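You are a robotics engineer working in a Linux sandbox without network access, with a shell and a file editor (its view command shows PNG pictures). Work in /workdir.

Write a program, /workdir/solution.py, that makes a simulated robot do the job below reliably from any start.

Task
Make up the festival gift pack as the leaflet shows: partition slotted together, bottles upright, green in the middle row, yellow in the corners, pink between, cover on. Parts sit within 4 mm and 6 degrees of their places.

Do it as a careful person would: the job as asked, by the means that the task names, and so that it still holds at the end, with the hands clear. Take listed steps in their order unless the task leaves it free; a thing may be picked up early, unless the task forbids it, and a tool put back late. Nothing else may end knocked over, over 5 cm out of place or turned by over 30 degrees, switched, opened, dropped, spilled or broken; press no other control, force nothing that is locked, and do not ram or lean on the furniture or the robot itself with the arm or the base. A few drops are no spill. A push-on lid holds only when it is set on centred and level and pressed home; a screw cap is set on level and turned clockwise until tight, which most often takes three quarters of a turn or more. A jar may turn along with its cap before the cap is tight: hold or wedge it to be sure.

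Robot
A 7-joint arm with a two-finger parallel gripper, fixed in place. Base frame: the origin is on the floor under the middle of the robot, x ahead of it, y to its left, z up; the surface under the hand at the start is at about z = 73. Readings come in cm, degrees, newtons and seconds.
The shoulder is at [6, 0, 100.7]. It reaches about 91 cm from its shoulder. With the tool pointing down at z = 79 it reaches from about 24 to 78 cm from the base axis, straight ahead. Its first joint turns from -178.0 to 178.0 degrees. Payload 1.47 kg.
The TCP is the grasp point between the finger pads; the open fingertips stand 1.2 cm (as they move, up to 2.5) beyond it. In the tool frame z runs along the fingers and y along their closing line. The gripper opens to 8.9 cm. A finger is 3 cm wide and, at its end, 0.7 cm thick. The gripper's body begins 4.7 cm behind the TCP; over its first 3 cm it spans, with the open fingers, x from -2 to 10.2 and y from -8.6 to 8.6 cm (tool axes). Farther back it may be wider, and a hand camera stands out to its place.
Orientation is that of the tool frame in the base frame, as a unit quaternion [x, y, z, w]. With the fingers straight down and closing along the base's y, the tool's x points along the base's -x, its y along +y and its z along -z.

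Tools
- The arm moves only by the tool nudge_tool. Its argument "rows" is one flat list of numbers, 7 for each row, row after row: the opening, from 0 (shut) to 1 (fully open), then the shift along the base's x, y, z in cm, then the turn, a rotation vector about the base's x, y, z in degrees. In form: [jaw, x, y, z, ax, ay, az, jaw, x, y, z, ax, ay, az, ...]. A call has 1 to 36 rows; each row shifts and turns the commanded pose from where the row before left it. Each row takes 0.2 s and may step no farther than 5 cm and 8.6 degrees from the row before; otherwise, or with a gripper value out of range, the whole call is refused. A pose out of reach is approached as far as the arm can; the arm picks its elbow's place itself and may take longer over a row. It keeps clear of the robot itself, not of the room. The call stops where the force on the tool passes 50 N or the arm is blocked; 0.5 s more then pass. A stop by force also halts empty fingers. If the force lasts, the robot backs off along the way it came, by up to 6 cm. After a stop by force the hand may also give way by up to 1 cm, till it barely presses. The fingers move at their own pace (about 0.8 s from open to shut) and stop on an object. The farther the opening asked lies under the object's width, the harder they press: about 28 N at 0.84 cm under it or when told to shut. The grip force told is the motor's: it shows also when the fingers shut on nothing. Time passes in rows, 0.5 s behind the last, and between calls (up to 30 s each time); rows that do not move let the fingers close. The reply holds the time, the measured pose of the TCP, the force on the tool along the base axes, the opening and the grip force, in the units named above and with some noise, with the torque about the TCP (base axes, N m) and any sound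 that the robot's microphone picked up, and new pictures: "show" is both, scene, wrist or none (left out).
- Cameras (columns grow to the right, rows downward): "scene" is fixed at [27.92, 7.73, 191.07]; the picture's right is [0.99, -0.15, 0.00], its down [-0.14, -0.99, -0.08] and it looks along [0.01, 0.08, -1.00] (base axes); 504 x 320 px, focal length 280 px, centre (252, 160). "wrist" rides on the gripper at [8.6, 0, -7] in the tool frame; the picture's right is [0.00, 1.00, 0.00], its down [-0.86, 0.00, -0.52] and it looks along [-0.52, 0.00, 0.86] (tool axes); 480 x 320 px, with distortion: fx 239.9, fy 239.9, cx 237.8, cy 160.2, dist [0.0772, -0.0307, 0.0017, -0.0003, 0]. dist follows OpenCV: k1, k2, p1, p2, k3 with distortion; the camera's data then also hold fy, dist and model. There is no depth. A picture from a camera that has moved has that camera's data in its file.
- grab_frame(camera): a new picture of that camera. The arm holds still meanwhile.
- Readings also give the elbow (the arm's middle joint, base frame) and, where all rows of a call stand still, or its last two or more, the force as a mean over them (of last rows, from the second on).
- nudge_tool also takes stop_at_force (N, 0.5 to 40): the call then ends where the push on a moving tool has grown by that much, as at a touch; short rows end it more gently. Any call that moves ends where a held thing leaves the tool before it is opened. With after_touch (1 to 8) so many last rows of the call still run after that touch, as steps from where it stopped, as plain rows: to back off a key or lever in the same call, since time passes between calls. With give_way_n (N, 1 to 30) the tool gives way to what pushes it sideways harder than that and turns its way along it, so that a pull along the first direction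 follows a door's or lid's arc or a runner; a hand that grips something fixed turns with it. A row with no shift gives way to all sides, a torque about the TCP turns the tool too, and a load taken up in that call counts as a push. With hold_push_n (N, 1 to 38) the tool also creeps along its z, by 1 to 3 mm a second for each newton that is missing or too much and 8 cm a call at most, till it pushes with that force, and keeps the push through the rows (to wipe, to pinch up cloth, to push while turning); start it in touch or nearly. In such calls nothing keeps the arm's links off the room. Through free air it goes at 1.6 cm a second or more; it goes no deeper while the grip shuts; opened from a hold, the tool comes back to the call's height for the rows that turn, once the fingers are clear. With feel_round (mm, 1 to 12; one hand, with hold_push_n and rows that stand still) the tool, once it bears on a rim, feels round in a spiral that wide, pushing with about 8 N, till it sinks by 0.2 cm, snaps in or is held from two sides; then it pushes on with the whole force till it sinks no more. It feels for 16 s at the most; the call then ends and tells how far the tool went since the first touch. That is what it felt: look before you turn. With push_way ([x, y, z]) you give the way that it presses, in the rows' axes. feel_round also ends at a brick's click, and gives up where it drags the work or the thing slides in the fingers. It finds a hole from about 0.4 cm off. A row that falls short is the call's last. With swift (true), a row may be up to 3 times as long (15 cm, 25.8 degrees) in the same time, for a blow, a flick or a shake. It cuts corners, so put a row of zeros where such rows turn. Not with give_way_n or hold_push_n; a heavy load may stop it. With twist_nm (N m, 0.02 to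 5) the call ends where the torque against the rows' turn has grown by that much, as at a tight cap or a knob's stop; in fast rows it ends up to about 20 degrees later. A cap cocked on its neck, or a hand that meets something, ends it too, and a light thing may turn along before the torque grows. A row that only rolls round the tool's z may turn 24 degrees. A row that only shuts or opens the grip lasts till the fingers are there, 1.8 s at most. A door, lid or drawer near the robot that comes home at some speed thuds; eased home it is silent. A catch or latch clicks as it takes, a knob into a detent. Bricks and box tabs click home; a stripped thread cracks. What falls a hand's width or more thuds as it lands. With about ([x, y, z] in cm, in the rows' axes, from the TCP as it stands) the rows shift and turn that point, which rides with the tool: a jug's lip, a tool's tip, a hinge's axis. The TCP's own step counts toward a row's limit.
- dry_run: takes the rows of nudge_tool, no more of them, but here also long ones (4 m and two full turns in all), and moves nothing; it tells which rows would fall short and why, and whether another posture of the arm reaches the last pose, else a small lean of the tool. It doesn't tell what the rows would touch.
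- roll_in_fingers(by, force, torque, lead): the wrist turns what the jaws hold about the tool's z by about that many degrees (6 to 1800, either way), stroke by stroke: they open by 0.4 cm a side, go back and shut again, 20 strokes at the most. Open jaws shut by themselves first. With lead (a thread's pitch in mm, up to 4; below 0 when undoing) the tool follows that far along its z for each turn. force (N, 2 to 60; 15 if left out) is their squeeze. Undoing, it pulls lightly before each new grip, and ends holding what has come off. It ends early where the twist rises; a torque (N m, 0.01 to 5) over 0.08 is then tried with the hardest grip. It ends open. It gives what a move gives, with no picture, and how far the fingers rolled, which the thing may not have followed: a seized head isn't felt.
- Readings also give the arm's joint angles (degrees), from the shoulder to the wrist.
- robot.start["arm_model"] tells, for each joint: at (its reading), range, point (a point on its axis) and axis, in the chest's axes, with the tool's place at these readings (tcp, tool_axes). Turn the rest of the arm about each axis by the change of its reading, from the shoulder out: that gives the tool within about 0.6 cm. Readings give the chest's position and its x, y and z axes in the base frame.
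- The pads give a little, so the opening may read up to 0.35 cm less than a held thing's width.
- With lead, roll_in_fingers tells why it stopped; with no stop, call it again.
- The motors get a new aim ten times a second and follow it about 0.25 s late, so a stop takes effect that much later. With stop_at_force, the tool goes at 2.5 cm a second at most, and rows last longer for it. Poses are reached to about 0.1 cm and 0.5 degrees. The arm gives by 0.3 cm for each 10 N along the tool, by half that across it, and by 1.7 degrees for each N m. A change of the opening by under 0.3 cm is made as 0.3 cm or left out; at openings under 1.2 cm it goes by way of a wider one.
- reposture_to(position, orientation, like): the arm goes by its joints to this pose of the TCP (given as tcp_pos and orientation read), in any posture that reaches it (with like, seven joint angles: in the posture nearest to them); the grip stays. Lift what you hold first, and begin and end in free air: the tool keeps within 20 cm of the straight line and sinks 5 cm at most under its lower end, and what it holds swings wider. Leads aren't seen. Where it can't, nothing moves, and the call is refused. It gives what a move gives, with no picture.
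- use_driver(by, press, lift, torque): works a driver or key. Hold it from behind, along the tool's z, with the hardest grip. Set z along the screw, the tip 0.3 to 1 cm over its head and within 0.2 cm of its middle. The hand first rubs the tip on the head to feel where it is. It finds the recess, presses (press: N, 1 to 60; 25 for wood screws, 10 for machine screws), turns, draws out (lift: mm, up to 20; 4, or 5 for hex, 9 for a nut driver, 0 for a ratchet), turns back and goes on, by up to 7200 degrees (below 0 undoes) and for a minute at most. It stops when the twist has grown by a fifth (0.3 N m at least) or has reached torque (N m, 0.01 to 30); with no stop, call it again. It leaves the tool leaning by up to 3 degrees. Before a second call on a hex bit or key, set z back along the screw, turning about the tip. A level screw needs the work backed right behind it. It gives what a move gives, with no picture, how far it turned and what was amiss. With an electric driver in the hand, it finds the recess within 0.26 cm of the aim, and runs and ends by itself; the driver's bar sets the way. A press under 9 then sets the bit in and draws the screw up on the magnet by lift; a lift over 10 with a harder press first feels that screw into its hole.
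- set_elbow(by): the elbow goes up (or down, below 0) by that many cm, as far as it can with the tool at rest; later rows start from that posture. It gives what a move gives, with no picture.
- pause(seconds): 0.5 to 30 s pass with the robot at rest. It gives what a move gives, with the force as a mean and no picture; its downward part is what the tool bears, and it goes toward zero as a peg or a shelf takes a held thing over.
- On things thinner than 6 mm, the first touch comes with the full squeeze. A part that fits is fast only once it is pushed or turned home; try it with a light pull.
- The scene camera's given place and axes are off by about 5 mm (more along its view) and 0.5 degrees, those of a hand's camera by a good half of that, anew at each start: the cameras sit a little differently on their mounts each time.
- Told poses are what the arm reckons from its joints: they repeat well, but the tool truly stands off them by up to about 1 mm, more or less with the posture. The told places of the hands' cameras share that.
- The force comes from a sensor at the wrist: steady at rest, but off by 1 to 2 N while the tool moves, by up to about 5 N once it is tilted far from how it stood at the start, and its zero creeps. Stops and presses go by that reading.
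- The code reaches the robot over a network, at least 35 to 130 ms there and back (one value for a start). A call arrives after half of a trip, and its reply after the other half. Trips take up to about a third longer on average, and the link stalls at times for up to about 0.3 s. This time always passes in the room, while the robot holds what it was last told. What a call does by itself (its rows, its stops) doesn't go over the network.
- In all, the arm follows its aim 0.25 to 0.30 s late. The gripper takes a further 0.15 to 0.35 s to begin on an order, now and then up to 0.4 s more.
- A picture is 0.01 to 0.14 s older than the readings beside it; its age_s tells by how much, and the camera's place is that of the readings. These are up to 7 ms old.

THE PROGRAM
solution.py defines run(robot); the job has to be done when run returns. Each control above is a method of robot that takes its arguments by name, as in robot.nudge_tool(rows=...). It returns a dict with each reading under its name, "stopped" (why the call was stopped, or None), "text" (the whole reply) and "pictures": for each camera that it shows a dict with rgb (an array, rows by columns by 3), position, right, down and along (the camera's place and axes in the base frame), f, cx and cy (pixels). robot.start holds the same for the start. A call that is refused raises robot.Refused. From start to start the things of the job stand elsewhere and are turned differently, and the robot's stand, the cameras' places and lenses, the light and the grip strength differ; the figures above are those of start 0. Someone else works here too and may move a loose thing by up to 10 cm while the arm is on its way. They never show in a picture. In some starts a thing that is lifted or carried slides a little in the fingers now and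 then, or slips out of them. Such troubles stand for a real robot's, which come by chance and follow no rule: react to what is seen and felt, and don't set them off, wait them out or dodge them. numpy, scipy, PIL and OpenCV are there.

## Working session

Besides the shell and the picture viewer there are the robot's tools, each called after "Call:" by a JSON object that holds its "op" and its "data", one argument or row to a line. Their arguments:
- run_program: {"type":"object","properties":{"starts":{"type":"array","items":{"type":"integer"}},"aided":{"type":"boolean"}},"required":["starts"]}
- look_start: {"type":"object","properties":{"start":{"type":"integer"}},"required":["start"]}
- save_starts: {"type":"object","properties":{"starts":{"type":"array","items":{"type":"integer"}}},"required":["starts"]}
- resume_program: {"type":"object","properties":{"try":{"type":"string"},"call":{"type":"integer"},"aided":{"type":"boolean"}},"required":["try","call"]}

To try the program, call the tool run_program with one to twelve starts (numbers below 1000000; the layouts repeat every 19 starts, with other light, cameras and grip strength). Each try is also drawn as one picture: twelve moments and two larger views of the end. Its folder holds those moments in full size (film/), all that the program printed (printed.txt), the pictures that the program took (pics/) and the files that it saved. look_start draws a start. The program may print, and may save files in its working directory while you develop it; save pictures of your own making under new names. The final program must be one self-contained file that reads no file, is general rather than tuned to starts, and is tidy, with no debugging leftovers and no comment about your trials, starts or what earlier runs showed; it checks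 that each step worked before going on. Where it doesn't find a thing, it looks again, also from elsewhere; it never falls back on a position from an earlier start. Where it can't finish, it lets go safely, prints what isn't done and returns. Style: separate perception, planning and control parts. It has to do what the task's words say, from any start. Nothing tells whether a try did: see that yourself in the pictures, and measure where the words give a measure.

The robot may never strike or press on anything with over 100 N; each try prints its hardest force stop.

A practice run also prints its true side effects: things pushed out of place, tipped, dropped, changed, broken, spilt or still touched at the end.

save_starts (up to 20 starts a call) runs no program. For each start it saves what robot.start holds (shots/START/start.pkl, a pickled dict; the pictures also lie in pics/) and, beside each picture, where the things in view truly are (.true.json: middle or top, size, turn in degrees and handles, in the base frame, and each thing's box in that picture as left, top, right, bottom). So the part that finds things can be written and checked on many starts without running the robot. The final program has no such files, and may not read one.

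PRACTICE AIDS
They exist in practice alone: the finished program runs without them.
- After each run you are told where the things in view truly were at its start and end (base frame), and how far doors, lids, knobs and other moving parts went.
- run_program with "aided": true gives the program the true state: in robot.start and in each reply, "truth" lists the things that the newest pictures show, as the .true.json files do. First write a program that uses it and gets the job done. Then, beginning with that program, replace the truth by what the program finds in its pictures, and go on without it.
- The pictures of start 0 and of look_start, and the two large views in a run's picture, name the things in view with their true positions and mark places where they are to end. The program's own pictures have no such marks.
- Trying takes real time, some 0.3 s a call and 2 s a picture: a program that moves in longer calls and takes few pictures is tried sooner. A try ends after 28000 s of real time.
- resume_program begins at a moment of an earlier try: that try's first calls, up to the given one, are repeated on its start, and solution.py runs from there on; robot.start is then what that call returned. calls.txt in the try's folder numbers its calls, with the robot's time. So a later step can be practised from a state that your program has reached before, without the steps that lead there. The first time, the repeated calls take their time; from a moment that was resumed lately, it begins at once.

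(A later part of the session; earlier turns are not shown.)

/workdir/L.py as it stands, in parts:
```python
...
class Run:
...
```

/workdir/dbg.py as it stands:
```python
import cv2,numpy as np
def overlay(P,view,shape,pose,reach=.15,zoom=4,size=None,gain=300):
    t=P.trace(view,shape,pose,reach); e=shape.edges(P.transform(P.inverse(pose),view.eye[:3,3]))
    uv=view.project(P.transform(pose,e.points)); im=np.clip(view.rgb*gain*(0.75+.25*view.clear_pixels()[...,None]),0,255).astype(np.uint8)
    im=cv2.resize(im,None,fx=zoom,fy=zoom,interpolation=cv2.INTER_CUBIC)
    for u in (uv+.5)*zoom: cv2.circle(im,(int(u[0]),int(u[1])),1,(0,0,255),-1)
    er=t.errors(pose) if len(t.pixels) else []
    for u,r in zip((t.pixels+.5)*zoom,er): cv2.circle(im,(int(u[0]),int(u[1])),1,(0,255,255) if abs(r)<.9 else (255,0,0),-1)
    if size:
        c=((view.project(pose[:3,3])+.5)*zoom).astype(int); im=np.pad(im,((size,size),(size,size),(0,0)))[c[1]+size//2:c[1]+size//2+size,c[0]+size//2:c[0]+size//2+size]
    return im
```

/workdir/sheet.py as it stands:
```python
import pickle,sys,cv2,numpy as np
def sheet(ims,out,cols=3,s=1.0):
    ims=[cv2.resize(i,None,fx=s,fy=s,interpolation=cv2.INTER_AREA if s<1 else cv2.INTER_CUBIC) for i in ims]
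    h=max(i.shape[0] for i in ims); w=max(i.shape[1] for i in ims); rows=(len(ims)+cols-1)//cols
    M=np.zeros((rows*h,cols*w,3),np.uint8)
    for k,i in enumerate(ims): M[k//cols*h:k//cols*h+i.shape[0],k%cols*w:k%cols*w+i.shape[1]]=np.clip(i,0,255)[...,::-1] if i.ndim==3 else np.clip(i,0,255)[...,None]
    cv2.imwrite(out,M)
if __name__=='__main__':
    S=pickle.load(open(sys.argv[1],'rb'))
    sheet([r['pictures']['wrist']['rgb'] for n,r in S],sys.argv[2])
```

```bash
cd /workdir; cat lg2.sh; ./lg2.sh 053_start7 180 215 2>/dev/null | head -80
```

```text
#!/bin/bash
# lg2.sh RUN from to [regex]
awk -v a=$2 -v b=$3 '{k=$1; sub(/#/,"",k); if (k+0>=a && k+0<=b) print}' runs/$1/log.txt | grep -E "${4:-DROPPED|TRUTH|measured|edge|raising|laid|MISHAP|REFUS|SLIDE|SHIFT|PUSH|TIP|standing|AGAIN|home}" | sed -E 's/ +/ /g; s/np.float64//g; s/\]> \[\[.*//; s/(\.[0-9]{2})[0-9]+/\1/g; s/ \[\[.*sup/ sup/; s/ sd .*//' | cut -c1-${5:-170}
#186 TRUTH ((short (7.20 54.30 74.50) -63.00 117) (short (17.00 59.20 75.70) -63.00 90))
#195 standing 2 
#202 measured 0.83 117.32 [ 7.23 54.33 74.39] <[ 4.85 53.12 73.01] yaw 116.7 tilt 62.7> sup 0.45 n 169
#208 edge touch {'hold_push_n': 4.0} 0 0.00 -20.32 27.32 [0.08 0.03 0.49] [ 1.53 -0.48 3.59]
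#209 MISHAP the arm was stopped: stopped in row 6: the force on the tool passed its limit at 90 N (the readings are from after the stop); the commanded pose is now the me
```

```bash
cd /workdir; sed -n 245,480p src/d_ctl.py
```

```text
        for bearing in (40, 0, 80, -40, 20, 60, 120, -20, 100):
            station = self.planner.station(self.planner.around(bearing, 56, self.table), 54)
            view, = self.visit([station], FULL_GAP)
            views.append(view)
            self.camera.balance([seen.raw for seen in views])
            if self.base is None and (found := find_base(view, self.table + BASE_HEIGHT)):
                self.base = found.pose
            if self.cover is None and (found := find_cover(view, self.table + BOARD + COVER_HEIGHT)):
                self.cover = found.pose
            if found := find_rack(view, self.table + BOARD + STRIP_HEIGHT):
                racks.append(found)
            caps += [f.pose[:3, 3] for _, f in find_caps([view], *view.footprint(self.table + BOARD + BOTTLE_HEIGHT))]
            if len(views) >= 3 and self.base is not None and self.cover is not None and racks and len(caps) >= 10:
                self.rack = max(racks, key=lambda rack: rack[0])[1]
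                self.crate = np.median([cap for cap in caps if apart(frame(cap), self.base) > 15] or caps, 0)
                return
        raise GiveUp('not all of the parts could be found')

    def calibrate(self):
        """Learns the camera's true seat and the table's height from the empty base."""
        for _ in range(3):
            centre, stations = self.base[:3, 3], []
            for twist, lean, distance, aside in ((0, 0, 33, 0), (80, 0, 33, 7), (80, 29, 29, -7), (0, 29, 27, 0),
                                                 (-80, 29, 29, 7), (-80, 0, 33, -7), (0, 15, 34, 9)):
                heading = self.planner.homeward(centre) + twist
                stations.append(self.planner.station(centre + aside * unit(heading + 90), distance, heading, lean))
            found = calibrate(self.camera, list(self.visit(stations)), self.base)
            note('calibrated', self.camera.correction, found)
            if found.holds(0.85):
                self.base, self.table = found.pose, found.pose[2, 3] - BASE_HEIGHT
                return
            self.camera.correction = np.zeros(6)
            self.seek_base()
        raise GiveUp('the base could not be measured')

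    # ---- the base ------------------------------------------------------------
    def fit_base(self, views, guess):
        """The base's fit near a guess, allowing for all that is known to hide it."""
        load = self.arm.load
        through_cover = load is not None and load.handling is COVER
        for view in views:
            view.bottles = [pose for _, pose in self.waiting]
            if through_cover:
                view.cover = view.tool @ load.held
            elif load and load.handling is BOTTLE:
                view.bottles.append(view.tool @ load.held)
        caps = self.packed.values()
        shape = CapShape([cap[:3, 3] for cap in caps]) if through_cover else BaseShape(caps)
        found = fit(views, shape, guess, (0.5, 0.5, 0, 0, 0, 2))
        note('base', found)
        return found

    def update_base(self, views):
        """Measures the base where it was, or wherever else the last view shows it. Tells whether it could."""
        def sure(candidate):
            return candidate.holds(0.5, 30) and candidate.doubt[:2].max() < 0.04

        found, z = self.fit_base(views, self.base), self.base[2, 3]
        if not sure(found) and (elsewhere := find_base(views[-1], z, yaw_of(self.base), self.packed.values())):
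            found = self.fit_base(views[-1:], raised(elsewhere.pose, z - elsewhere.pose[2, 3]))
        if sure(found):
            self.base = found.pose
        return sure(found)

    def seek_base(self):
        stations = self.planner.stations_round(self.base[:3, 3], 34)
        if not any(self.update_base([view]) for view in self.visit(stations, FULL_GAP)):
            raise GiveUp('the base could not be found again')

    def in_base(self, pose):
        return (np.abs(transform(inverse(self.base), pose[:3, 3])[:2]) < LIP_HALF).all()

    # ---- the parts that wait -------------------------------------------------
    def board(self):
        """The middle of the top of the board with the rack and the cover; its y axis points to the table's edge."""
        rack = frame(self.point(self.rack[:3, 3], BOARD), yaw_of(self.rack))
        return nearest_way_round(rack, yaw_of(self.cover)) @ frame((0, -RACK_ON_BOARD, 0))

    def neighbours(self, strip):
        return [(kind, pose) for kind, pose in self.racked if is_another(1.0, strip, [pose])]

    def can_wait(self, strip, kind):
        """Whether a fallen strip lies low and clear of the base, while another of its kind stands in the rack."""
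        ends = [face_of(strip) @ frame((side * STRIP_LENGTH[kind] / 2, 0, 0)) for side in (-1, 0, 1)]
        return lies_flat(strip) and kind in dict(self.racked) and not any(self.in_base(end) for end in ends)

    def bears(self, strip):
        """Whether a strip lies on the cover."""
        return (np.abs(transform(inverse(self.cover), face_of(strip)[:3, 3])) < (*COVER_HALF, 1.8)).all()

    def bed(self, strip):
        """The pose and the half sizes of the top on which a lying strip can be slid about."""
        if self.bears(strip):
            return self.cover, COVER_HALF
        return self.board() @ frame((0, BOARD_HALF[1] - 44, -BOARD)), (99, 50)

    def obstacles(self, part, floor=BOARD + COMB, sunk=0.0):
        """What stands round a part, with a floor at a height over the table and the cover sunk by some way."""
        board = self.board()
        tops = [(frame(self.point(part[:3, 3], floor)), (99, 99)), (raised(board, -0.4), BOARD_HALF),
                (raised(self.cover, -sunk), COVER_HALF), (raised(self.cover, KNOB_HEIGHT), (KNOB_RADIUS,) * 2)]
        combs = [(board @ frame((side * COMB_SPACING / 2, RACK_ON_BOARD, COMB)), COMB_HALF) for side in (1, -1)]
        walls = [(self.base @ frame(unit(90 * side) * (LIP_HALF[side % 2] + 0.5), 90 * side),
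                  (0.5, LIP_HALF[1 - side % 2] + 1.0)) for side in range(4)]
        bottles = [(raised(frame(pose[:3, 3], yaw), -depth), (half, 0.45 * half))
                   for _, pose in self.bottles if apart(pose, part) < 30
                   for depth, half in ((0, CAP_RADIUS + 0.3), (3.0, BOTTLE_RADIUS)) for yaw in range(0, 180, 45)]
        standing = self.neighbours(part) + [(place.kind, self.base @ place.pose) for place in self.slotted]
        strips = [(pose, (STRIP_LENGTH[kind] / 2, STRIP_THICKNESS / 2)) for kind, pose in standing]
        return Obstacles(tops + combs + walls + bottles + strips)

    def obstacles_over_bed(self, strip):
        """What stands round a lying strip, for fingers that feel their way down to what it lies on."""
        return self.obstacles(strip, floor=-1.0, sunk=0.8 * self.bears(strip))

    def standing_strips(self, kind):
        """Yields the poses of the strips of a kind in the rack, in the order in which they are best taken."""
        centre = self.point(self.rack[:3, 3], BOARD + STRIP_HEIGHT)
        heading = yaw_of(nearest_way_round(self.rack, self.planner.homeward(centre)))
        for k, view in enumerate(self.visit(self.planner.stations_round(centre, 24, heading), FULL_GAP)):
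            half, turn = (6, 6) if k == 0 else (14, 30)
            self.racked = [strip for strip in find_strips(view, frame(centre, heading), (half, half), turn)
                           if not self.in_base(strip[1])]
            note('strips', self.racked)
            if len(self.racked) == STRIP_COUNT:
                self.rack = frame(np.median([pose[:3, 3] for _, pose in self.racked], 0), yaw_of(self.racked[0][1]))
            poses = [pose for other, pose in self.racked if other == kind]
            for pose in sorted(poses, key=lambda pose: -apart(pose, self.cover)):
                close = self.arm.view_from(self.planner.station(pose[:3, 3], 21, yaw_of(pose)))
                found = fit([close], StripShape(kind), pose, (0.5, 0.5, 0, 0, 0, 2), (0.3, 0.15))
                note('strip', found)
                if found.holds(0.4):
                    yield found.pose

    def seek_fallen_strip(self, kind, count):
        """The pose of a strip that has fallen; None if count of its kind stand in the rack, or if none is found."""
        rack, base = self.rack[:3, 3], self.base[:3, 3]
        known, twist = None, next(self.twists)
        for spot, height in ((rack, 4), ((rack + base) / 2, 4), (base, 4), (self.cover[:3, 3], 10)):
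            stations = self.planner.stations_aslant(self.point(spot, height), self.planner.homeward(spot) + twist / 2)
            views = list(self.visit(stations, FULL_GAP))
            guesses = []
            if known is None:
                standing, askew = sort_rack(views, frame(self.point(rack, BOARD + STRIP_HEIGHT), yaw_of(self.rack)))
                note('standing', count, ' '.join(k for k, _ in standing))
                if sum(other == kind for other, _ in standing) >= count:
                    return None
                hidden = [strip for strip in self.racked if all(apart(strip[1], pose) > 1.2 for _, pose in standing)]
                self.racked = standing + hidden
                known = [pose for _, pose in self.racked] + [self.base @ place.pose for place in self.slotted]
                guesses = [(0.0, pose) for other, pose in askew if other == kind]
            fallen = find_fallen_strips(views, kind, self.table)
            guesses = [guess for guess in fallen if shows_strip(views, kind, *guess)] + guesses
            note('fallen', guesses)
            for pose in [pose for score, pose in guesses if is_another(score, pose, known)][:3]:
                middle = transform(pose, (0, 0, -STRIP_HEIGHT / 2))
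                heading = self.planner.homeward(middle) + wrap(yaw_along(pose) - self.planner.homeward(middle), 180)
                score, pose = measure_strip(list(self.visit(self.planner.stations_aslant(middle, heading))), kind, pose)
                if pose is not None and is_another(score, pose, known):
                    return resting(pose, self.table)
        return None

    def count_bottles(self):
        """Lists the upright bottles that aren't packed, looking from more sides while some are missing."""
        crate = frame(self.point(self.crate, BOARD + BOTTLE_HEIGHT))
        heading = self.planner.homeward(self.crate) + next(self.twists)
        views, self.waiting = [], []
        for view in self.visit(self.planner.stations_round(crate[:3, 3] + 10 * unit(heading), 38, heading), FULL_GAP):
            views.append(view)
            if len(views) < 3:
                continue
            for colour, found in find_caps(views[-3:], crate, (40, 40)):
                near = apart(found.pose, crate) < 23 or apart(found.pose, self.base) < 17
                if near and all(apart(found.pose, pose) > 3.5 for _, pose in self.bottles):
                    self.waiting.append((colour, found.pose))
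            note('bottles', [(c, p[:3, 3]) for c, p in self.waiting])
            if not any(self.lacks(colour) for colour in COLOURS):
                break

    def locate_crate(self):
        """Counts the bottles while the crate is full, each time round the middle of those found before."""
        for _ in range(3):
            self.count_bottles()
            if self.waiting:
                self.crate = np.mean([pose[:3, 3] for _, pose in self.waiting], 0)
            if len(self.waiting) >= len(self.cells):
                return

    def seek_stray_bottle(self, colour):
        """The pose of a bottle of a colour that the count has missed, or None."""
        standing = [pose for other, pose in self.bottles if other == colour]

        def maps_of(spot):
            stations = self.planner.stations_aslant(self.point(spot, max(8.0, spot[2] - self.table)))
            return [BottleMap(view, colour, standing) for view in self.visit(stations, FULL_GAP)]

        crate, base = self.point(self.crate, 0), self.point(self.base[:3, 3], 0)
        outward = 12 * unit(self.planner.bearing(crate))
        for spot in ((crate + base) / 2, crate, base, crate + outward, crate - 0.7 * outward, 1.4 * crate - 0.4 * base,
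                     self.point(self.cover[:3, 3], 17)):
            maps = maps_of(spot)
            score, pose = find_fallen_bottle(maps, self.point(spot, 0))
            note('stray', colour, score, transform(pose, (0, 0, -6.2)), pose)
            if score > 0.5:
                middle = transform(pose, (0, 0, -BOTTLE_HEIGHT / 2))
                score, pose = find_fallen_bottle(maps + maps_of(middle), self.point(middle, 0))
                note('stray2', colour, score, transform(pose, (0, 0, -6.2)), pose)
                if score > 0.6 and self.obstacles(pose, floor=0.0).gaps(axis_of(pose, 2.0)).min() > 0.5:
                    return toppled(pose[:3, 3], pose[:3, 2])
        return None

    def is_blocked(self, cell):
        """Whether a fallen bottle lies over a cell."""
        seat = self.base @ cell.pose
        return any(apart(frame(point), seat) < 2 * BOTTLE_RADIUS and point[2] > self.base[2, 3]
                   for pose in self.fallen.values() for point in axis_of(pose))

    def next_bottle(self, colour):
        """Strikes the bottle of a colour that is nearest to the base off the list, and returns its pose."""
        choices = [k for k, (other, _) in enumerate(self.waiting) if other == colour]
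        if not choices:
            raise NotYet(f'no {colour} bottle can be got at')
        return self.waiting.pop(min(choices, key=lambda k: apart(self.waiting[k][1], self.base)))[1]

    def seek_cover(self):
        """Measures the cover, whether it still waits or lies on the pack. Tells whether it could."""
        heights = (BOARD + COVER_HEIGHT, BASE_HEIGHT - LEDGE_DEPTH + COVER_HEIGHT)
        stations = [self.planner.stations_round(self.point(pose[:3, 3], height), 26)
                    for pose, height in zip((self.cover, self.base), heights)]
        for view in self.visit([station for pair in zip(*stations) for station in pair], FULL_GAP):
            for height in heights:
                if found := find_cover(view, self.table + height):
                    note('cover', found)
                    self.cover = nearest_way_round(found.pose, self.planner.bearing(found.pose[:3, 3]) + 90)
                    return True
        return False
```

```bash
cd /workdir; sed -n 480,735p src/d_ctl.py
```

```text
        return False

    # ---- the parts that were put in ------------------------------------------
    def views_of(self, seat, distance, aside, turn=90):
        """Two views of a pose in the pack, from either side."""
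        centre = seat[:3, 3] - 4 * unit(self.planner.bearing(seat[:3, 3]))
        offset = aside * unit(yaw_of(seat) + turn)
        stations = [self.planner.station(centre + side * offset, distance) for side in (1, -1)]
        return list(self.visit(stations, FULL_GAP))

    def inspect(self, place):
        """Looks at a place from two sides, and if need be from two more. Tells whether its part sits in it."""
        for distance, aside, turn in ((24, 5, 90), (28, 7, 45)):
            views = self.views_of(self.base @ place.pose, distance, aside, turn)
            if place.handling is not COVER and not self.update_base(views):
                self.seek_base()
            elif place in self.review_cells(views) if place.handling is BOTTLE else self.shows(views, place):
                return True
        self.packed.pop(place, None)
        return False

    def review_partition(self):
        """Strikes the strips that no longer sit in their places off the list."""
        self.slotted = [place for place in self.slotted if self.inspect(place)]

    def review_pack(self):
        """Looks over all of the cells once more."""
        views = self.views_of(raised(self.base, BOTTLE_HEIGHT - BASE_DEPTH), 27, 4)
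        seen = self.review_cells(views) if self.update_base(views) else {}
        for cell in self.cells:
            if cell not in seen:
                self.inspect(cell)

    def review_cells(self, views):
        """Measures the bottles that the views show in cells of their colour, and returns those cells."""
        caps = find_caps(views, self.base @ frame((0, 0, BOTTLE_HEIGHT - BASE_DEPTH)), np.add(LIP_HALF, 1))
        seen = {cell: inverse(self.base) @ found.pose for colour, found in caps for cell in self.cells
                if colour == cell.kind and separation(self.base @ cell.pose, found.pose)[0] < 0.8}
        note('cells', len(seen), len(self.packed), [(self.cells.index(c), (p - c.pose)[:3, 3]) for c, p in seen.items()])
        self.packed.update(seen)
        return seen

    def off_centre(self):
        """The cells whose bottles stand too far from their middles."""
        return [cell for cell, pose in self.packed.items() if apart(pose, cell.pose) > 0.25]

    def shows(self, views, place):
        """Whether the views show a strip or the cover in its place."""
        seat = self.base @ place.pose
        if place.handling is STRIP:
            found = fit(views, StripShape(place.kind), seat, (0, 0.3, 0.3, 0, 0, 1), (0.3, 0.15))
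        else:
            found = fit(views, CoverShape, seat, (0.3, 0.3, 0.5, 2, 2, 2))
        length, turn = separation(seat, found.pose)
        note('inspect', place.kind, found.support, (inverse(seat) @ found.pose)[:3, 3], turn)
        return found.holds() and length < 0.4 and turn < 2.0


# =============================================================================
# Control: handling the parts
# =============================================================================
class Handler:
    """Takes parts up and sets them down."""

    def __init__(self, lookout):
        self.lookout, self.arm, self.planner = lookout, lookout.arm, lookout.planner

    def take(self, part, grip, place):
        """Grasps a part and lifts it to the carrying height."""
        way = self.planner.way_out(grip, part, place, self.lookout.base)
        self.grasp(part, grip, place.handling, way)
        if place.handling is STRIP and 2 < tilt_of(part) < 20:
            self.draw_out()
        legs = zip([self.arm.aim] + way[1:], way[1:], (1.2, 2.0, 2.0))
        self.arm.follow([pose for start, end, pace in legs for pose in straight(start, end, pace)])
        if self.arm.gap > 1.1 * place.handling.width + 0.2:
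            raise Mishap('the part does not sit right in the fingers')

    def grasp(self, part, grip, handling, way):
        """Shuts the fingers on a part from just above it."""
        arm = self.arm
        if not all(arm.creep(pose) for pose in grip.way_in(part)):
            raise Mishap('the fingers met something on their way down')
        arm.follow([arm.aim], 0.0, rest=5)
        note('gripped', arm.gap, (inverse(arm.pose) @ part)[:3, 3])
        if arm.gap < handling.width / 2:
            arm.follow([arm.aim], grip.opening, rest=3)
            raise Mishap('the fingers did not get hold of the part')
        arm.load = Load(handling, grip.held(part, arm.pose), way)
        if handling is STRIP:
            self.lookout.racked = self.lookout.neighbours(part)

    def draw_out(self):
        """Lifts a leaning strip gently off the combs. Where it is wedged in their teeth, it is first set upright."""
        arm, held = self.arm, self.arm.load.held
        start, foot = arm.aim, frame((0, 0, COMB / 2 - STRIP_HEIGHT))
        upright = start @ held @ foot @ rolled(-roll_of(start @ held)) @ inverse(held @ foot)
        for pose in (start, upright):
            arm.glide(pose, 0.2)
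            note('draw', roll_of(arm.pose @ held), arm.gap, arm.wrench[0], arm.wrench[1])
            if not arm.touches(raised(pose, COMB + 0.3), 2.0, 0.2):
                return
        arm.glide(upright, 0.2)
        arm.let_go()
        raise Mishap('the strip is wedged')

    def put(self, place):
        """Sets the load into its place; where it jams, the base is measured anew and the aim varied."""
        arm, lookout = self.arm, self.lookout
        turn, _ = self.planner.way_round(place, lookout.base, arm.load.held)

        def seat(x=0.0, y=0.0):
            return lookout.base @ place.pose @ frame((x, y, 0), turn) @ inverse(arm.load.held)

        for offset in ((0, 0), (0, 0), (0.13, 0), (-0.13, 0), (0, 0.15), (0, -0.15)):
            stations = self.planner.stations_over_base(raised(seat(), place.drop), lookout.base)
            if not any(lookout.update_base([self.look_past_load(station)]) for station in stations):
                raise Mishap('the base is no longer where it was')
            over = raised(seat(*offset), place.drop)
            arm.swing(over, 2.0, rest=2)
            if arm.touches(raised(seat(*offset), place.handling.entry + 1.6), 5.0, 0.5):
                raise Mishap('something is in the way over the pack')
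            if arm.lower_into(seat(*offset), place.handling.slide):
                note('home', True, (arm.pose - seat())[:3, 3])
                arm.let_go()
                return
            note('AGAIN')
            arm.rise(over[2, 3])
        raise Jam('the part does not go into its place')

    def look_past_load(self, station):
        """The view from a station. If the cover is held, the view also tells how it now sits in the fingers."""
        view, load = self.arm.view_from(station), self.arm.load
        if load.handling is COVER:
            found = fit([view], CoverShape, view.tool @ load.held, (0.3, 0.3, 1, 1, 1, 3))
            note('in hand', found.support, (inverse(view.tool @ load.held) @ found.pose)[:3, 3], separation(view.tool @ load.held, found.pose)[1])
            if found.holds():
                load.held = inverse(view.tool) @ found.pose
        return view

    def set_down(self, part):
        arm = self.arm
        seat = part @ inverse(arm.load.held)
        arm.swing(self.planner.within_reach(raised(seat, 5)), 2.0, rest=2)
        if not arm.touches(raised(seat, 1.5), 4.0) and not arm.touches(raised(seat, -1.2), 4.0, 0.25):
            if arm.load.handling is not FLAT_STRIP:     # which tips in the fingers rather than push back
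                raise Mishap('there is nothing to set the part on')
        note('laid', (arm.pose - seat)[:3, 3], separation(arm.pose, seat)[1], arm.reply['joint angles'])
        arm.let_go()
        return part

    def set_over(self, part, grip, handling, position):
        """Lifts a part a little and sets it down again at a position close by."""
        arm, start = self.arm, grip.pose(part)
        self.grasp(part, grip, handling, [start] + [raised(start, 0.8)] * 3)
        seat = shifted(start, position - transform(arm.pose, arm.load.held[:3, 3]))
        note('CENTRE', (seat - start)[:3, 3])
        arm.follow(straight(arm.aim, raised(start, 0.8), 0.4) + straight(raised(start, 0.8), raised(seat, 0.8), 0.2))
        if not arm.lower_into(seat, handling.slide):
            raise Mishap('the part does not settle')
        arm.let_go()

    def withdraw(self):
        """Puts back what the hand holds, if anything, and takes the hand up into free air."""
        arm = self.arm
        try:
            if arm.load:
                start, lifted, clear, inner = arm.load.way
                arm.rise(inner[2, 3])
                arm.swing(inner, 2.0)
                arm.follow(straight(inner, clear, 2.0) + straight(clear, lifted, 2.0))
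                arm.touches(raised(start, -0.3), 4.0)
        except Mishap as mishap:
            print(f'While putting a part back: {mishap}')
            if arm.load:
                arm.touches(raised(arm.aim, self.lookout.table + 3 - arm.aim[2, 3]), 4.0)
        if arm.load:
            arm.let_go()
        for _ in range(3):
            with contextlib.suppress(Mishap):
                arm.rise(self.lookout.table + TRAVEL_HEIGHT)


# =============================================================================
# Control: getting back what has fallen
# =============================================================================
class Rescuer:
    """Brings a fallen strip or bottle into a pose in which it can be packed. The cover serves as a bench."""

    def __init__(self, handler):
        self.handler, self.lookout, self.arm, self.planner = handler, handler.lookout, handler.arm, handler.planner
        self.tried = []                 # the means by which the present strip was to be freed
        self.pushed = np.zeros(3)       # the sum of all pushes, which the loose board may have followed

    # ---- strips --------------------------------------------------------------
    def recover_strip(self, part, place):
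        """Takes up a strip that doesn't stand free in the rack, or else moves it to where another attempt can."""
        lookout, grip = self.lookout, self.face_grip(part, place.kind)
        if grip is None and lies_flat(part) and self.pinch_edges(part, place.kind):
            part = self.lay_on_cover(part)
            grip = self.face_grip(part, place.kind)
        if grip is None:
            self.free_strip(part, place)
            raise Mishap('the fingers could not take the fallen strip as it lay')
        self.tried.clear()
        note('raising', part, roll_of(part), 'lean', grip.lean, 'depth', grip.depth, 'askew', grip.askew, 'along', grip.along, grip.opening)
        lookout.go_to(grip.hover(part, 10), grip.opening)
        self.handler.take(part, grip, place)
        self.regrip(place, grip.turn)

    def free_strip(self, part, place):
        """Moves a strip, or what hems it in, by the means that has been tried least."""
        moves = {'tip': lambda: self.tip_onto_cover(part, place), 'push': lambda: self.push_endwise(part, place.kind),
                 'make room': lambda: self.shift_cover(part), 'slide': lambda: self.slide(part, place.kind)}
        for means in sorted(moves, key=self.tried.count):
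            if moves[means]():
                self.tried.append(means)
                return
        raise GiveUp('a strip has fallen where the fingers cannot get round it')

    def face_grip(self, part, kind):
        return self.lookout.obstacles(part).choose(self.planner.face_grips(part, kind, self.lookout.cover), part)

    def rest_for(self, part):
        """Where the face of a lying strip is laid for the fingers to get round it."""
        return face_of(self.lookout.cover @ jutting_from_cover(part))

    def pinch_edges(self, part, kind):
        """Takes up a lying strip by its edges. Tells whether it could."""
        arm, lookout, face = self.arm, self.lookout, face_of(part)
        grip = lookout.obstacles_over_bed(part).choose(self.planner.edge_grips(face, kind, self.rest_for(part)), face)
        if grip is None:
            return False
        lookout.go_to(grip.hover(face, 10), grip.opening)
        if not arm.creep(grip.hover(face, 0.9)):
            return False
        bearing = {}
        if arm.touches(grip.hover(face, -1.2), 3.0, 0.15):      # the fingertips have to stay on the table as they close
            bearing = {'hold_push_n': 4.0}
            arm.follow([arm.aim], rest=8, **bearing)
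        note('edge touch', bearing, grip.lean, grip.along, grip.askew, roll_of(face), (inverse(grip.pose(face)) @ arm.pose)[:3, 3], arm.wrench[0])
        arm.follow([arm.aim], grip.opening - 1.8, rest=5, **bearing)
        note('edges', arm.gap, arm.wrench[0], (inverse(grip.pose(face)) @ arm.pose)[:3, 3])
        start = arm.aim
        if arm.gap < arm.opening + 0.3:
            arm.follow([raised(start, 1.0)], grip.opening, rest=3)
            return False
        clear = self.planner.within_reach(at_least(start, lookout.table + CARRY_HEIGHT + 4))
        arm.load = Load(FLAT_STRIP, grip.held(face, arm.pose), [start, clear, clear, clear])
        arm.follow(straight(start, raised(start, 1.5), 0.4))
        arm.opening = 0.0
        arm.rise(clear[2, 3])
        return True

    def lay_on_cover(self, part):
        """Lays the pinched strip where the fingers can get round it, and returns its new pose."""
```

```bash
cd /workdir; cat L.py; python - <<'E'
from L import *
import numpy as np
r=Run('053_start7')
for i in range(203,213):
    c=r.calls[i]
    print(i, type(c))
    try:
        print({k:(v if k!='rows' else np.round(np.reshape(v,(-1,7)),2).tolist()) for k,v in c[1].items()})
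        print(c[2]['text'][:700])
    except Exception as e:
        print(e, str(c)[:1500])
E
```

```text
import pickle,re,numpy as np,cv2
import per as P
from per import *
from dbg import overlay
from sheet import sheet
np.set_printoptions(suppress=True,linewidth=200,precision=2)
import glob
def load(d): return pickle.load(open(d+'/start.pkl','rb')),[c for f in sorted(glob.glob(d+'/calls[0-9]*.pkl')) for c in pickle.load(open(f,'rb'))]
class Run:
    def __init__(s,name):
        s.d='/workdir/runs/'+name; s.start,s.calls=load(s.d); s.log=open(s.d+'/log.txt').read().split('\n')
        s.cam=Camera(s.start); s.pics=[k+1 for k,c in enumerate(s.calls) if 'wrist' in c[2].get('pictures',{})]
        s.cam.balance([s.view(k).raw for k in s.pics[:3]])
        for l in s.log:
            if 'calibrated' in l: s.cam.correction=np.array(re.search(r'\[(.*?)\]',l).group(1).split(),float)
    def r(s,k): return s.calls[k-1][2]
    def view(s,k): return View(s.cam,s.r(k))
    def at(s,word): return [int(l.split()[0][1:]) for l in s.log if l.startswith('#') and (l.split(' ',1)[1]+' ').startswith(word+' ')]
    def truth(s,k,name=''): return [t for t in s.r(k).get('truth',[]) if name in t['name']]
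203 <class 'tuple'>
{'position': [5.987633864678662, 53.72158525120669, 98.07006461101017], 'orientation': [0.5218991195459531, 0.8508192999342427, 0.05153843458848004, 0.03273557142823479], 'like': [92.51935377945252, 10.187430893609564, -2.0183206946293875e-22, 102.99342360681027, -7.1343845664901355, 64.18622652166044, -21.45559091079025]}
time_s: 454.8
tcp_pos: [6.0, 53.75, 98.04]
orientation: [0.52, 0.852, 0.051, 0.031]
wrist_force: [0.9, -0.5, 0.2]
torque: [0.06, 0.13, 0.01]
finger_gap: 8.88
gripper_force: 0.1
joint angles: [88.6, 10.2, 4.1, 103.0, -7.7, 64.2, -21.3]
elbow: [5.9, 10.4, 128.61]
chest position: [0.01, 0.0, 100.69]
chest axes: [[1.0, 0.0, 0.0], [0.0, 1.0, 0.0], [0.0, 0.0, 1.0]]
204 <class 'tuple'>
{'rows': [[0.73, -0.0, 0.0, -1.27, -0.0, -0.0, -0.0], [0.73, 0.0, 0.0, -3.04, 0.0, 0.0, 0.0], [0.73, 0.0, 0.0, -3.63, -0.0, -0.0, -0.0], [0.73, 0.0, 0.0, -3.04, 0.0, 0.0, 0.0], [0.73, 0.0, 0.0, -1.27, -0.0, -0.0, -0.0], [0.73, 0.0, 0.0, 0.0, 0.0, 0.0, 0.0], [0.73, 0.0, 0.0, 0.0, -0.0, -0.0, -0.0]]}
time_s: 456.8
tcp_pos: [5.96, 53.73, 85.84]
orientation: [0.52, 0.852, 0.051, 0.031]
wrist_force: [1.3, -0.2, 0.0]
mean force: [1.32, 0.14, -0.03]
torque: [0.02, 0.19, 0.0]
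finger_gap: 6.48
gripper_force: 0.0
joint angles: [87.4, 18.2, 4.9, 113.3, -10.6, 46.2, -17.9]
elbow: [6.2, 14.09, 126.89]
joints allow a turn about the tool's z of: [200.0, -190.0]
chest position: [0.01, 0.0, 100.69]
chest axes: [[1.0, 0.0, 0.0], [0.0, 1.0, 0.0], [0.0, 0.0, 1.0]]
205 <class 'tuple'>
{'rows': [[0.73, 0.04, 0.02, -0.39, 0.0, 0.0, 0.0], [0.73, 0.04, 0.02, -0.39, 0.0, -0.0, -0.0], [0.73, 0.04, 0.02, -0.39, 0.0, 0.0, 0.0], [0.73, 0.04, 0.02, -0.39, 0.0, -0.0, -0.0], [0.73, 0.04, 0.02, -0.39, 0.0, 0.0, 0.0], [0.73, 0.04, 0.02, -0.39, 0.0, -0.0, -0.0], [0.73, 0.04, 0.02, -0.39, 0.0, 0.0, 0.0], [0.73, 0.04, 0.02, -0.39, 0.0, -0.0, -0.0], [0.73, 0.04, 0.02, -0.39, 0.0, 0.0, 0.0], [0.73, 0.04, 0.02, -0.39, 0.0, -0.0, -0.0], [0.73, 0.04, 0.02, -0.39, 0.0, 0.0, 0.0], [0.73, 0.04, 0.02, -0.39, 0.0, -0.0, -0.0], [0.73, 0.04, 0.02, -0.39, 0.0, 0.0, 0.0], [0.73, 0.04, 0.02, -0.39, 0.0, -0.0, -0.0], [0.73, 0.04, 0.02, -0.39, 0.0, 0.0, 0.0], [0.73, 0.04, 0.02, -0.39, 0.0, -0.0, -0.0], [0.73, 0.04, 0.02, -0.39, 0.0, 0.0, 0.0], [0.73, 0.04, 0.02, -0.39, 0.0, -0.0, -0.0], [0.73, 0.04, 0.02, -0.39, 0.0, 0.0, 0.0], [0.73, 0.04, 0.02, -0.39, 0.0, -0.0, -0.0], [0.73, 0.04, 0.02, -0.39, 0.0, 0.0, 0.0], [0.73, 0.04, 0.02, -0.39, 0.0, -0.0, -0.0], [0.73, 0.04, 0.02, -0.39, 0.0, 0.0, 0.0]], 'stop_at_force': 5.0}
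time_s: 462.1
tcp_pos: [6.97, 54.24, 76.82]
orientation: [0.52, 0.852, 0.051, 0.031]
wrist_force: [1.2, 0.2, -0.1]
torque: [-0.04, 0.16, 0.0]
finger_gap: 6.48
gripper_force: 0.0
joint angles: [89.2, 28.8, 1.3, 114.4, -11.9, 34.3, -17.1]
elbow: [6.11, 18.71, 123.91]
joints allow a turn about the tool's z of: [130.0, -190.0]
chest position: [0.01, 0.0, 100.69]
chest axes: [[1.0, 0.0, 0.0], [0.0, 1.0, 0.0], [0.0, 0.0, 1.0]]
206 <class 'tuple'>
{'rows': [[0.73, 0.02, 0.01, -0.15, -0.0, -0.0, -0.0], [0.73, 0.02, 0.01, -0.15, -0.0, 0.0, 0.0], [0.73, 0.02, 0.01, -0.15, 0.0, -0.0, -0.0], [0.73, 0.02, 0.01, -0.15, 0.0, 0.0, 0.0], [0.73, 0.02, 0.01, -0.15, 0.0, -0.0, -0.0], [0.73, 0.02, 0.01, -0.15, 0.0, 0.0, 0.0], [0.73, 0.02, 0.01, -0.15, 0.0, -0.0, -0.0], [0.73, 0.02, 0.01, -0.15, 0.0, 0.0, 0.0], [0.73, 0.02, 0.01, -0.15, 0.0, -0.0, -0.0], [0.73, 0.02, 0.01, -0.15, 0.0, 0.0, 0.0], [0.73, 0.02, 0.01, -0.15, 0.0, -0.0, -0.0], [0.73, 0.02, 0.01, -0.15, 0.0, 0.0, 0.0], [0.73, 0.02, 0.01, -0.15, 0.0, -0.0, -0.0], [0.73, 0.02, 0.01, -0.15, 0.0, 0.0, 0.0]], 'stop_at_force': 3.0}
time_s: 464.9
tcp_pos: [7.07, 54.25, 75.45]
orientation: [0.52, 0.852, 0.05, 0.03]
wrist_force: [1.7, -0.2, 1.0]
torque: [-0.01, 0.25, 0.02]
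finger_gap: 6.48
gripper_force: 0.0
joint angles: [89.0, 30.6, 1.3, 114.3, -12.4, 32.6, -16.8]
elbow: [6.2, 19.4, 123.29]
joints allow a turn about the tool's z of: [130.0, -190.0]
chest position: [0.01, 0.0, 100.69]
chest axes: [[1.0, 0.0, 0.0], [0.0, 1.0, 0.0], [0.0, 0.0, 1.0]]
stopped in row 11: the force on the tool changed by as much as was asked; the commanded pose now lies on the row's line, as far along as the tool got
207 <class 'tuple'>
{'rows': [[0.73, 0.0, 0.0, 0.0, 0.0, 0.0, 0.0], [0.73, 0.0, 0.0, 0.0, 0.0, 0.0, 0.0], [0.73, 0.0, 0.0, 0.0, 0.0, 0.0, 0.0], [0.73, 0.0, 0.0, 0.0, 0.0, 0.0, 0.0], [0.73, 0.0, 0.0, 0.0, 0.0, 0.0, 0.0], [0.73, 0.0, 0.0, 0.0, 0.0, 0.0, 0.0], [0.73, 0.0, 0.0, 0.0, 0.0, 0.0, 0.0], [0.73, 0.0, 0.0, 0.0, 0.0, 0.0, 0.0], [0.73, 0.0, 0.0, 0.0, 0.0, 0.0, 0.0]], 'hold_push_n': 4.0}
time_s: 467.3
tcp_pos: [7.13, 54.37, 75.41]
orientation: [0.52, 0.852, 0.05, 0.029]
wrist_force: [1.3, -1.0, 4.3]
mean force: [1.53, -0.48, 3.59]
torque: [-0.13, 0.35, 0.05]
finger_gap: 6.51
gripper_force: 0.9
joint angles: [88.8, 30.8, 1.5, 114.0, -12.2, 32.7, -17.1]
elbow: [6.3, 19.51, 123.21]
joints allow a turn about the tool's z of: [130.0, -190.0]
chest position: [0.01, -0.01, 100.69]
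chest axes: [[1.0, 0.0, 0.0], [0.0, 1.0, 0.0001], [0.0, -0.0001, 1.0]]
208 <class 'tuple'>
{'rows': [[0.53, 0.0, 0.0, 0.0, 0.0, 0.0, 0.0], [0.53, 0.0, 0.0, 0.0, 0.0, 0.0, 0.0], [0.53, 0.0, 0.0, 0.0, 0.0, 0.0, 0.0], [0.53, 0.0, 0.0, 0.0, 0.0, 0.0, 0.0], [0.53, 0.0, 0.0, 0.0, 0.0, 0.0, 0.0], [0.53, 0.0, 0.0, 0.0, 0.0, 0.0, 0.0]], 'hold_push_n': 4.0}
time_s: 469.9
tcp_pos: [7.21, 54.72, 76.14]
orientation: [0.523, 0.851, 0.048, 0.027]
wrist_force: [2.2, -1.3, 2.9]
mean force: [2.82, -0.78, 8.12]
torque: [-0.1, 0.26, 0.04]
finger_gap: 4.97
gripper_force: 0.2
joint angles: [88.3, 30.3, 1.8, 113.3, -11.6, 33.8, -17.5]
elbow: [6.37, 19.32, 123.31]
joints allow a turn about the tool's z of: [130.0, -190.0]
chest position: [0.01, 0.01, 100.69]
chest axes: [[1.0, 0.0, 0.0], [0.0, 1.0, -0.0001], [0.0, 0.0001, 1.0]]
stops so far: 1, the hardest at 90 N
stopped in row 6: the force on the tool passed its limit at 90 N (the readings are from after the stop); the commanded pose is now the measured one
209 <class 'tuple'>
{'rows': [[0.53, 0.0, 0.0, 0.94, 0.0, -0.0, -0.0], [0.53, 0.0, 0.0, 2.06, 0.0, 0.0, -0.0], [0.53, 0.0, 0.0, 2.06, -0.0, 0.0, 0.0], [0.53, 0.0, 0.0, 0.94, 0.0, 0.0, -0.0], [0.53, 0.0, 0.0, 0.88, -0.0, 0.0, 0.0], [0.53, 0.0, 0.0, 2.28, 0.0, 0.0, -0.0], [0.53, 0.0, 0.0, 3.11, -0.0, 0.0, 0.0], [0.53, 0.0, 0.0, 3.39, 0.0, 0.0, -0.0], [0.53, 0.0, 0.0, 3.11, -0.0, 0.0, 0.0], [0.53, 0.0, 0.0, 2.28, 0.0, 0.0, -0.0], [0.53, 0.0, 0.0, 0.88, -0.0, 0.0, 0.0]]}
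time_s: 472.8
tcp_pos: [7.21, 54.71, 98.24]
orientation: [0.523, 0.85, 0.055, 0.027]
wrist_force: [1.4, -0.2, -0.1]
torque: [0.03, 0.2, 0.01]
finger_gap: 4.75
gripper_force: 0.1
joint angles: [85.5, 11.6, 6.1, 101.2, -8.1, 64.0, -22.0]
elbow: [6.29, 10.99, 128.42]
joints allow a turn about the tool's z of: [200.0, -150.0]
chest position: [0.01, 0.0, 100.69]
chest axes: [[1.0, 0.0, 0.0], [0.0, 1.0, 0.0], [0.0, 0.0, 1.0]]
stops so far: 1, the hardest at 90 N
210 <class 'tuple'>
{'position': [35.75733539515007, 29.6800475487493, 98.07006461101017], 'orientation': [0.894856791829304, 0.36951478412461874, 0.2314257018473564, -0.0955630208540972], 'like': [44.93911437152975, -28.17663167183049, 5.790264287871194e-23, 152.69872326625344, -0.08033734288278725, 26.475664211081323, 0.13471061434304604]}
time_s: 474.8
tcp_pos: [35.79, 29.6, 98.14]
orientation: [0.895, 0.368, 0.233, -0.096]
wrist_force: [1.6, -0.1, 0.1]
torque: [0.0, 0.21, 0.08]
finger_gap: 4.75
gripper_force: 0.0
joint angles: [45.1, -28.3, -0.2, 152.8, -0.3, 26.2, 0.4]
elbow: [-0.51, -6.59, 129.0]
chest position: [0.01, 0.0, 100.69]
chest axes: [[1.0, -0.0001, 0.0], [0.0001, 1.0, 0.0], [0.0, 0.0, 1.0]]
stops so far: 1, the hardest at 90 N
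211 <class 'tuple'>
{'rows': [[1.0, 0.0, 0.0, -2.41, -0.0, 0.0, -0.0], [1.0, 0.0, 0.0, -2.41, 0.0, 0.0, -0.0], [1.0, 0.0, 0.0, 0.0, 0.0, 0.0, 0.0], [1.0, 0.0, 0.0, 0.0, 0.0, 0.0, 0.0]], 'show': 'wrist'}
time_s: 476.2
tcp_pos: [35.75, 29.66, 93.31]
orientation: [0.896, 0.368, 0.23, -0.094]
wrist_force: [1.1, 0.0, 0.3]
mean force: [1.34, 0.14, -0.04]
torque: [-0.03, 0.16, 0.05]
finger_gap: 8.83
gripper_force: 0.0
joint angles: [44.7, -22.5, 0.3, 157.1, -0.4, 16.6, 0.7]
elbow: [1.42, -4.51, 129.81]
joints allow a turn about the tool's z of: [220.0, -220.0]
chest position: [0.01, 0.0, 100.69]
chest axes: [[1.0, 0.0, 0.0], [0.0, 1.0, 0.0], [0.0, 0.0, 1.0]]
stops so far: 1, the hardest at 90 N
212 <class 'tuple'>
{'rows': [[1.0, 1.08, 1.13, 0.0, 0.0, -0.0, 0.04], [1.0, 2.38, 2.48, 0.0, -0.0, 0.0, 0.1], [1.0, 2.37, 2.49, 0.0, 0.0, 0.0, 0.1], [1.0, 1.07, 1.13, 0.0, -0.0, -0.0, 0.04], [1.0, 0.0, 0.0, 0.0, 0.0, 0.0, 0.0], [1.0, 0.0, 0.0, 0.0, 0.0, 0.0, 0.0]], 'show': 'wrist'}
time_s: 478.0
tcp_pos: [42.7, 36.93, 93.31]
orientation: [0.894, 0.371, 0.232, -0.098]
wrist_force: [1.2, 0.1, -0.1]
mean force: [1.45, 0.19, 0.0]
torque: [-0.01, 0.14, 0.05]
finger_gap: 8.83
gripper_force: 0.1
joint angles: [44.8, -2.6, 0.4, 138.3, 0.6, 15.1, -0.4]
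elbow: [8.79, 2.8, 130.2]
joints allow a turn about the tool's z of: [170.0, -170.0]
chest position: [0.01, 0.0, 100.69]
chest axes: [[1.0, 0.0, 0.0], [0.0, 1.0, 0.0], [0.0, 0.0, 1.0]]
stops so far: 1, the hardest at 90 N
```

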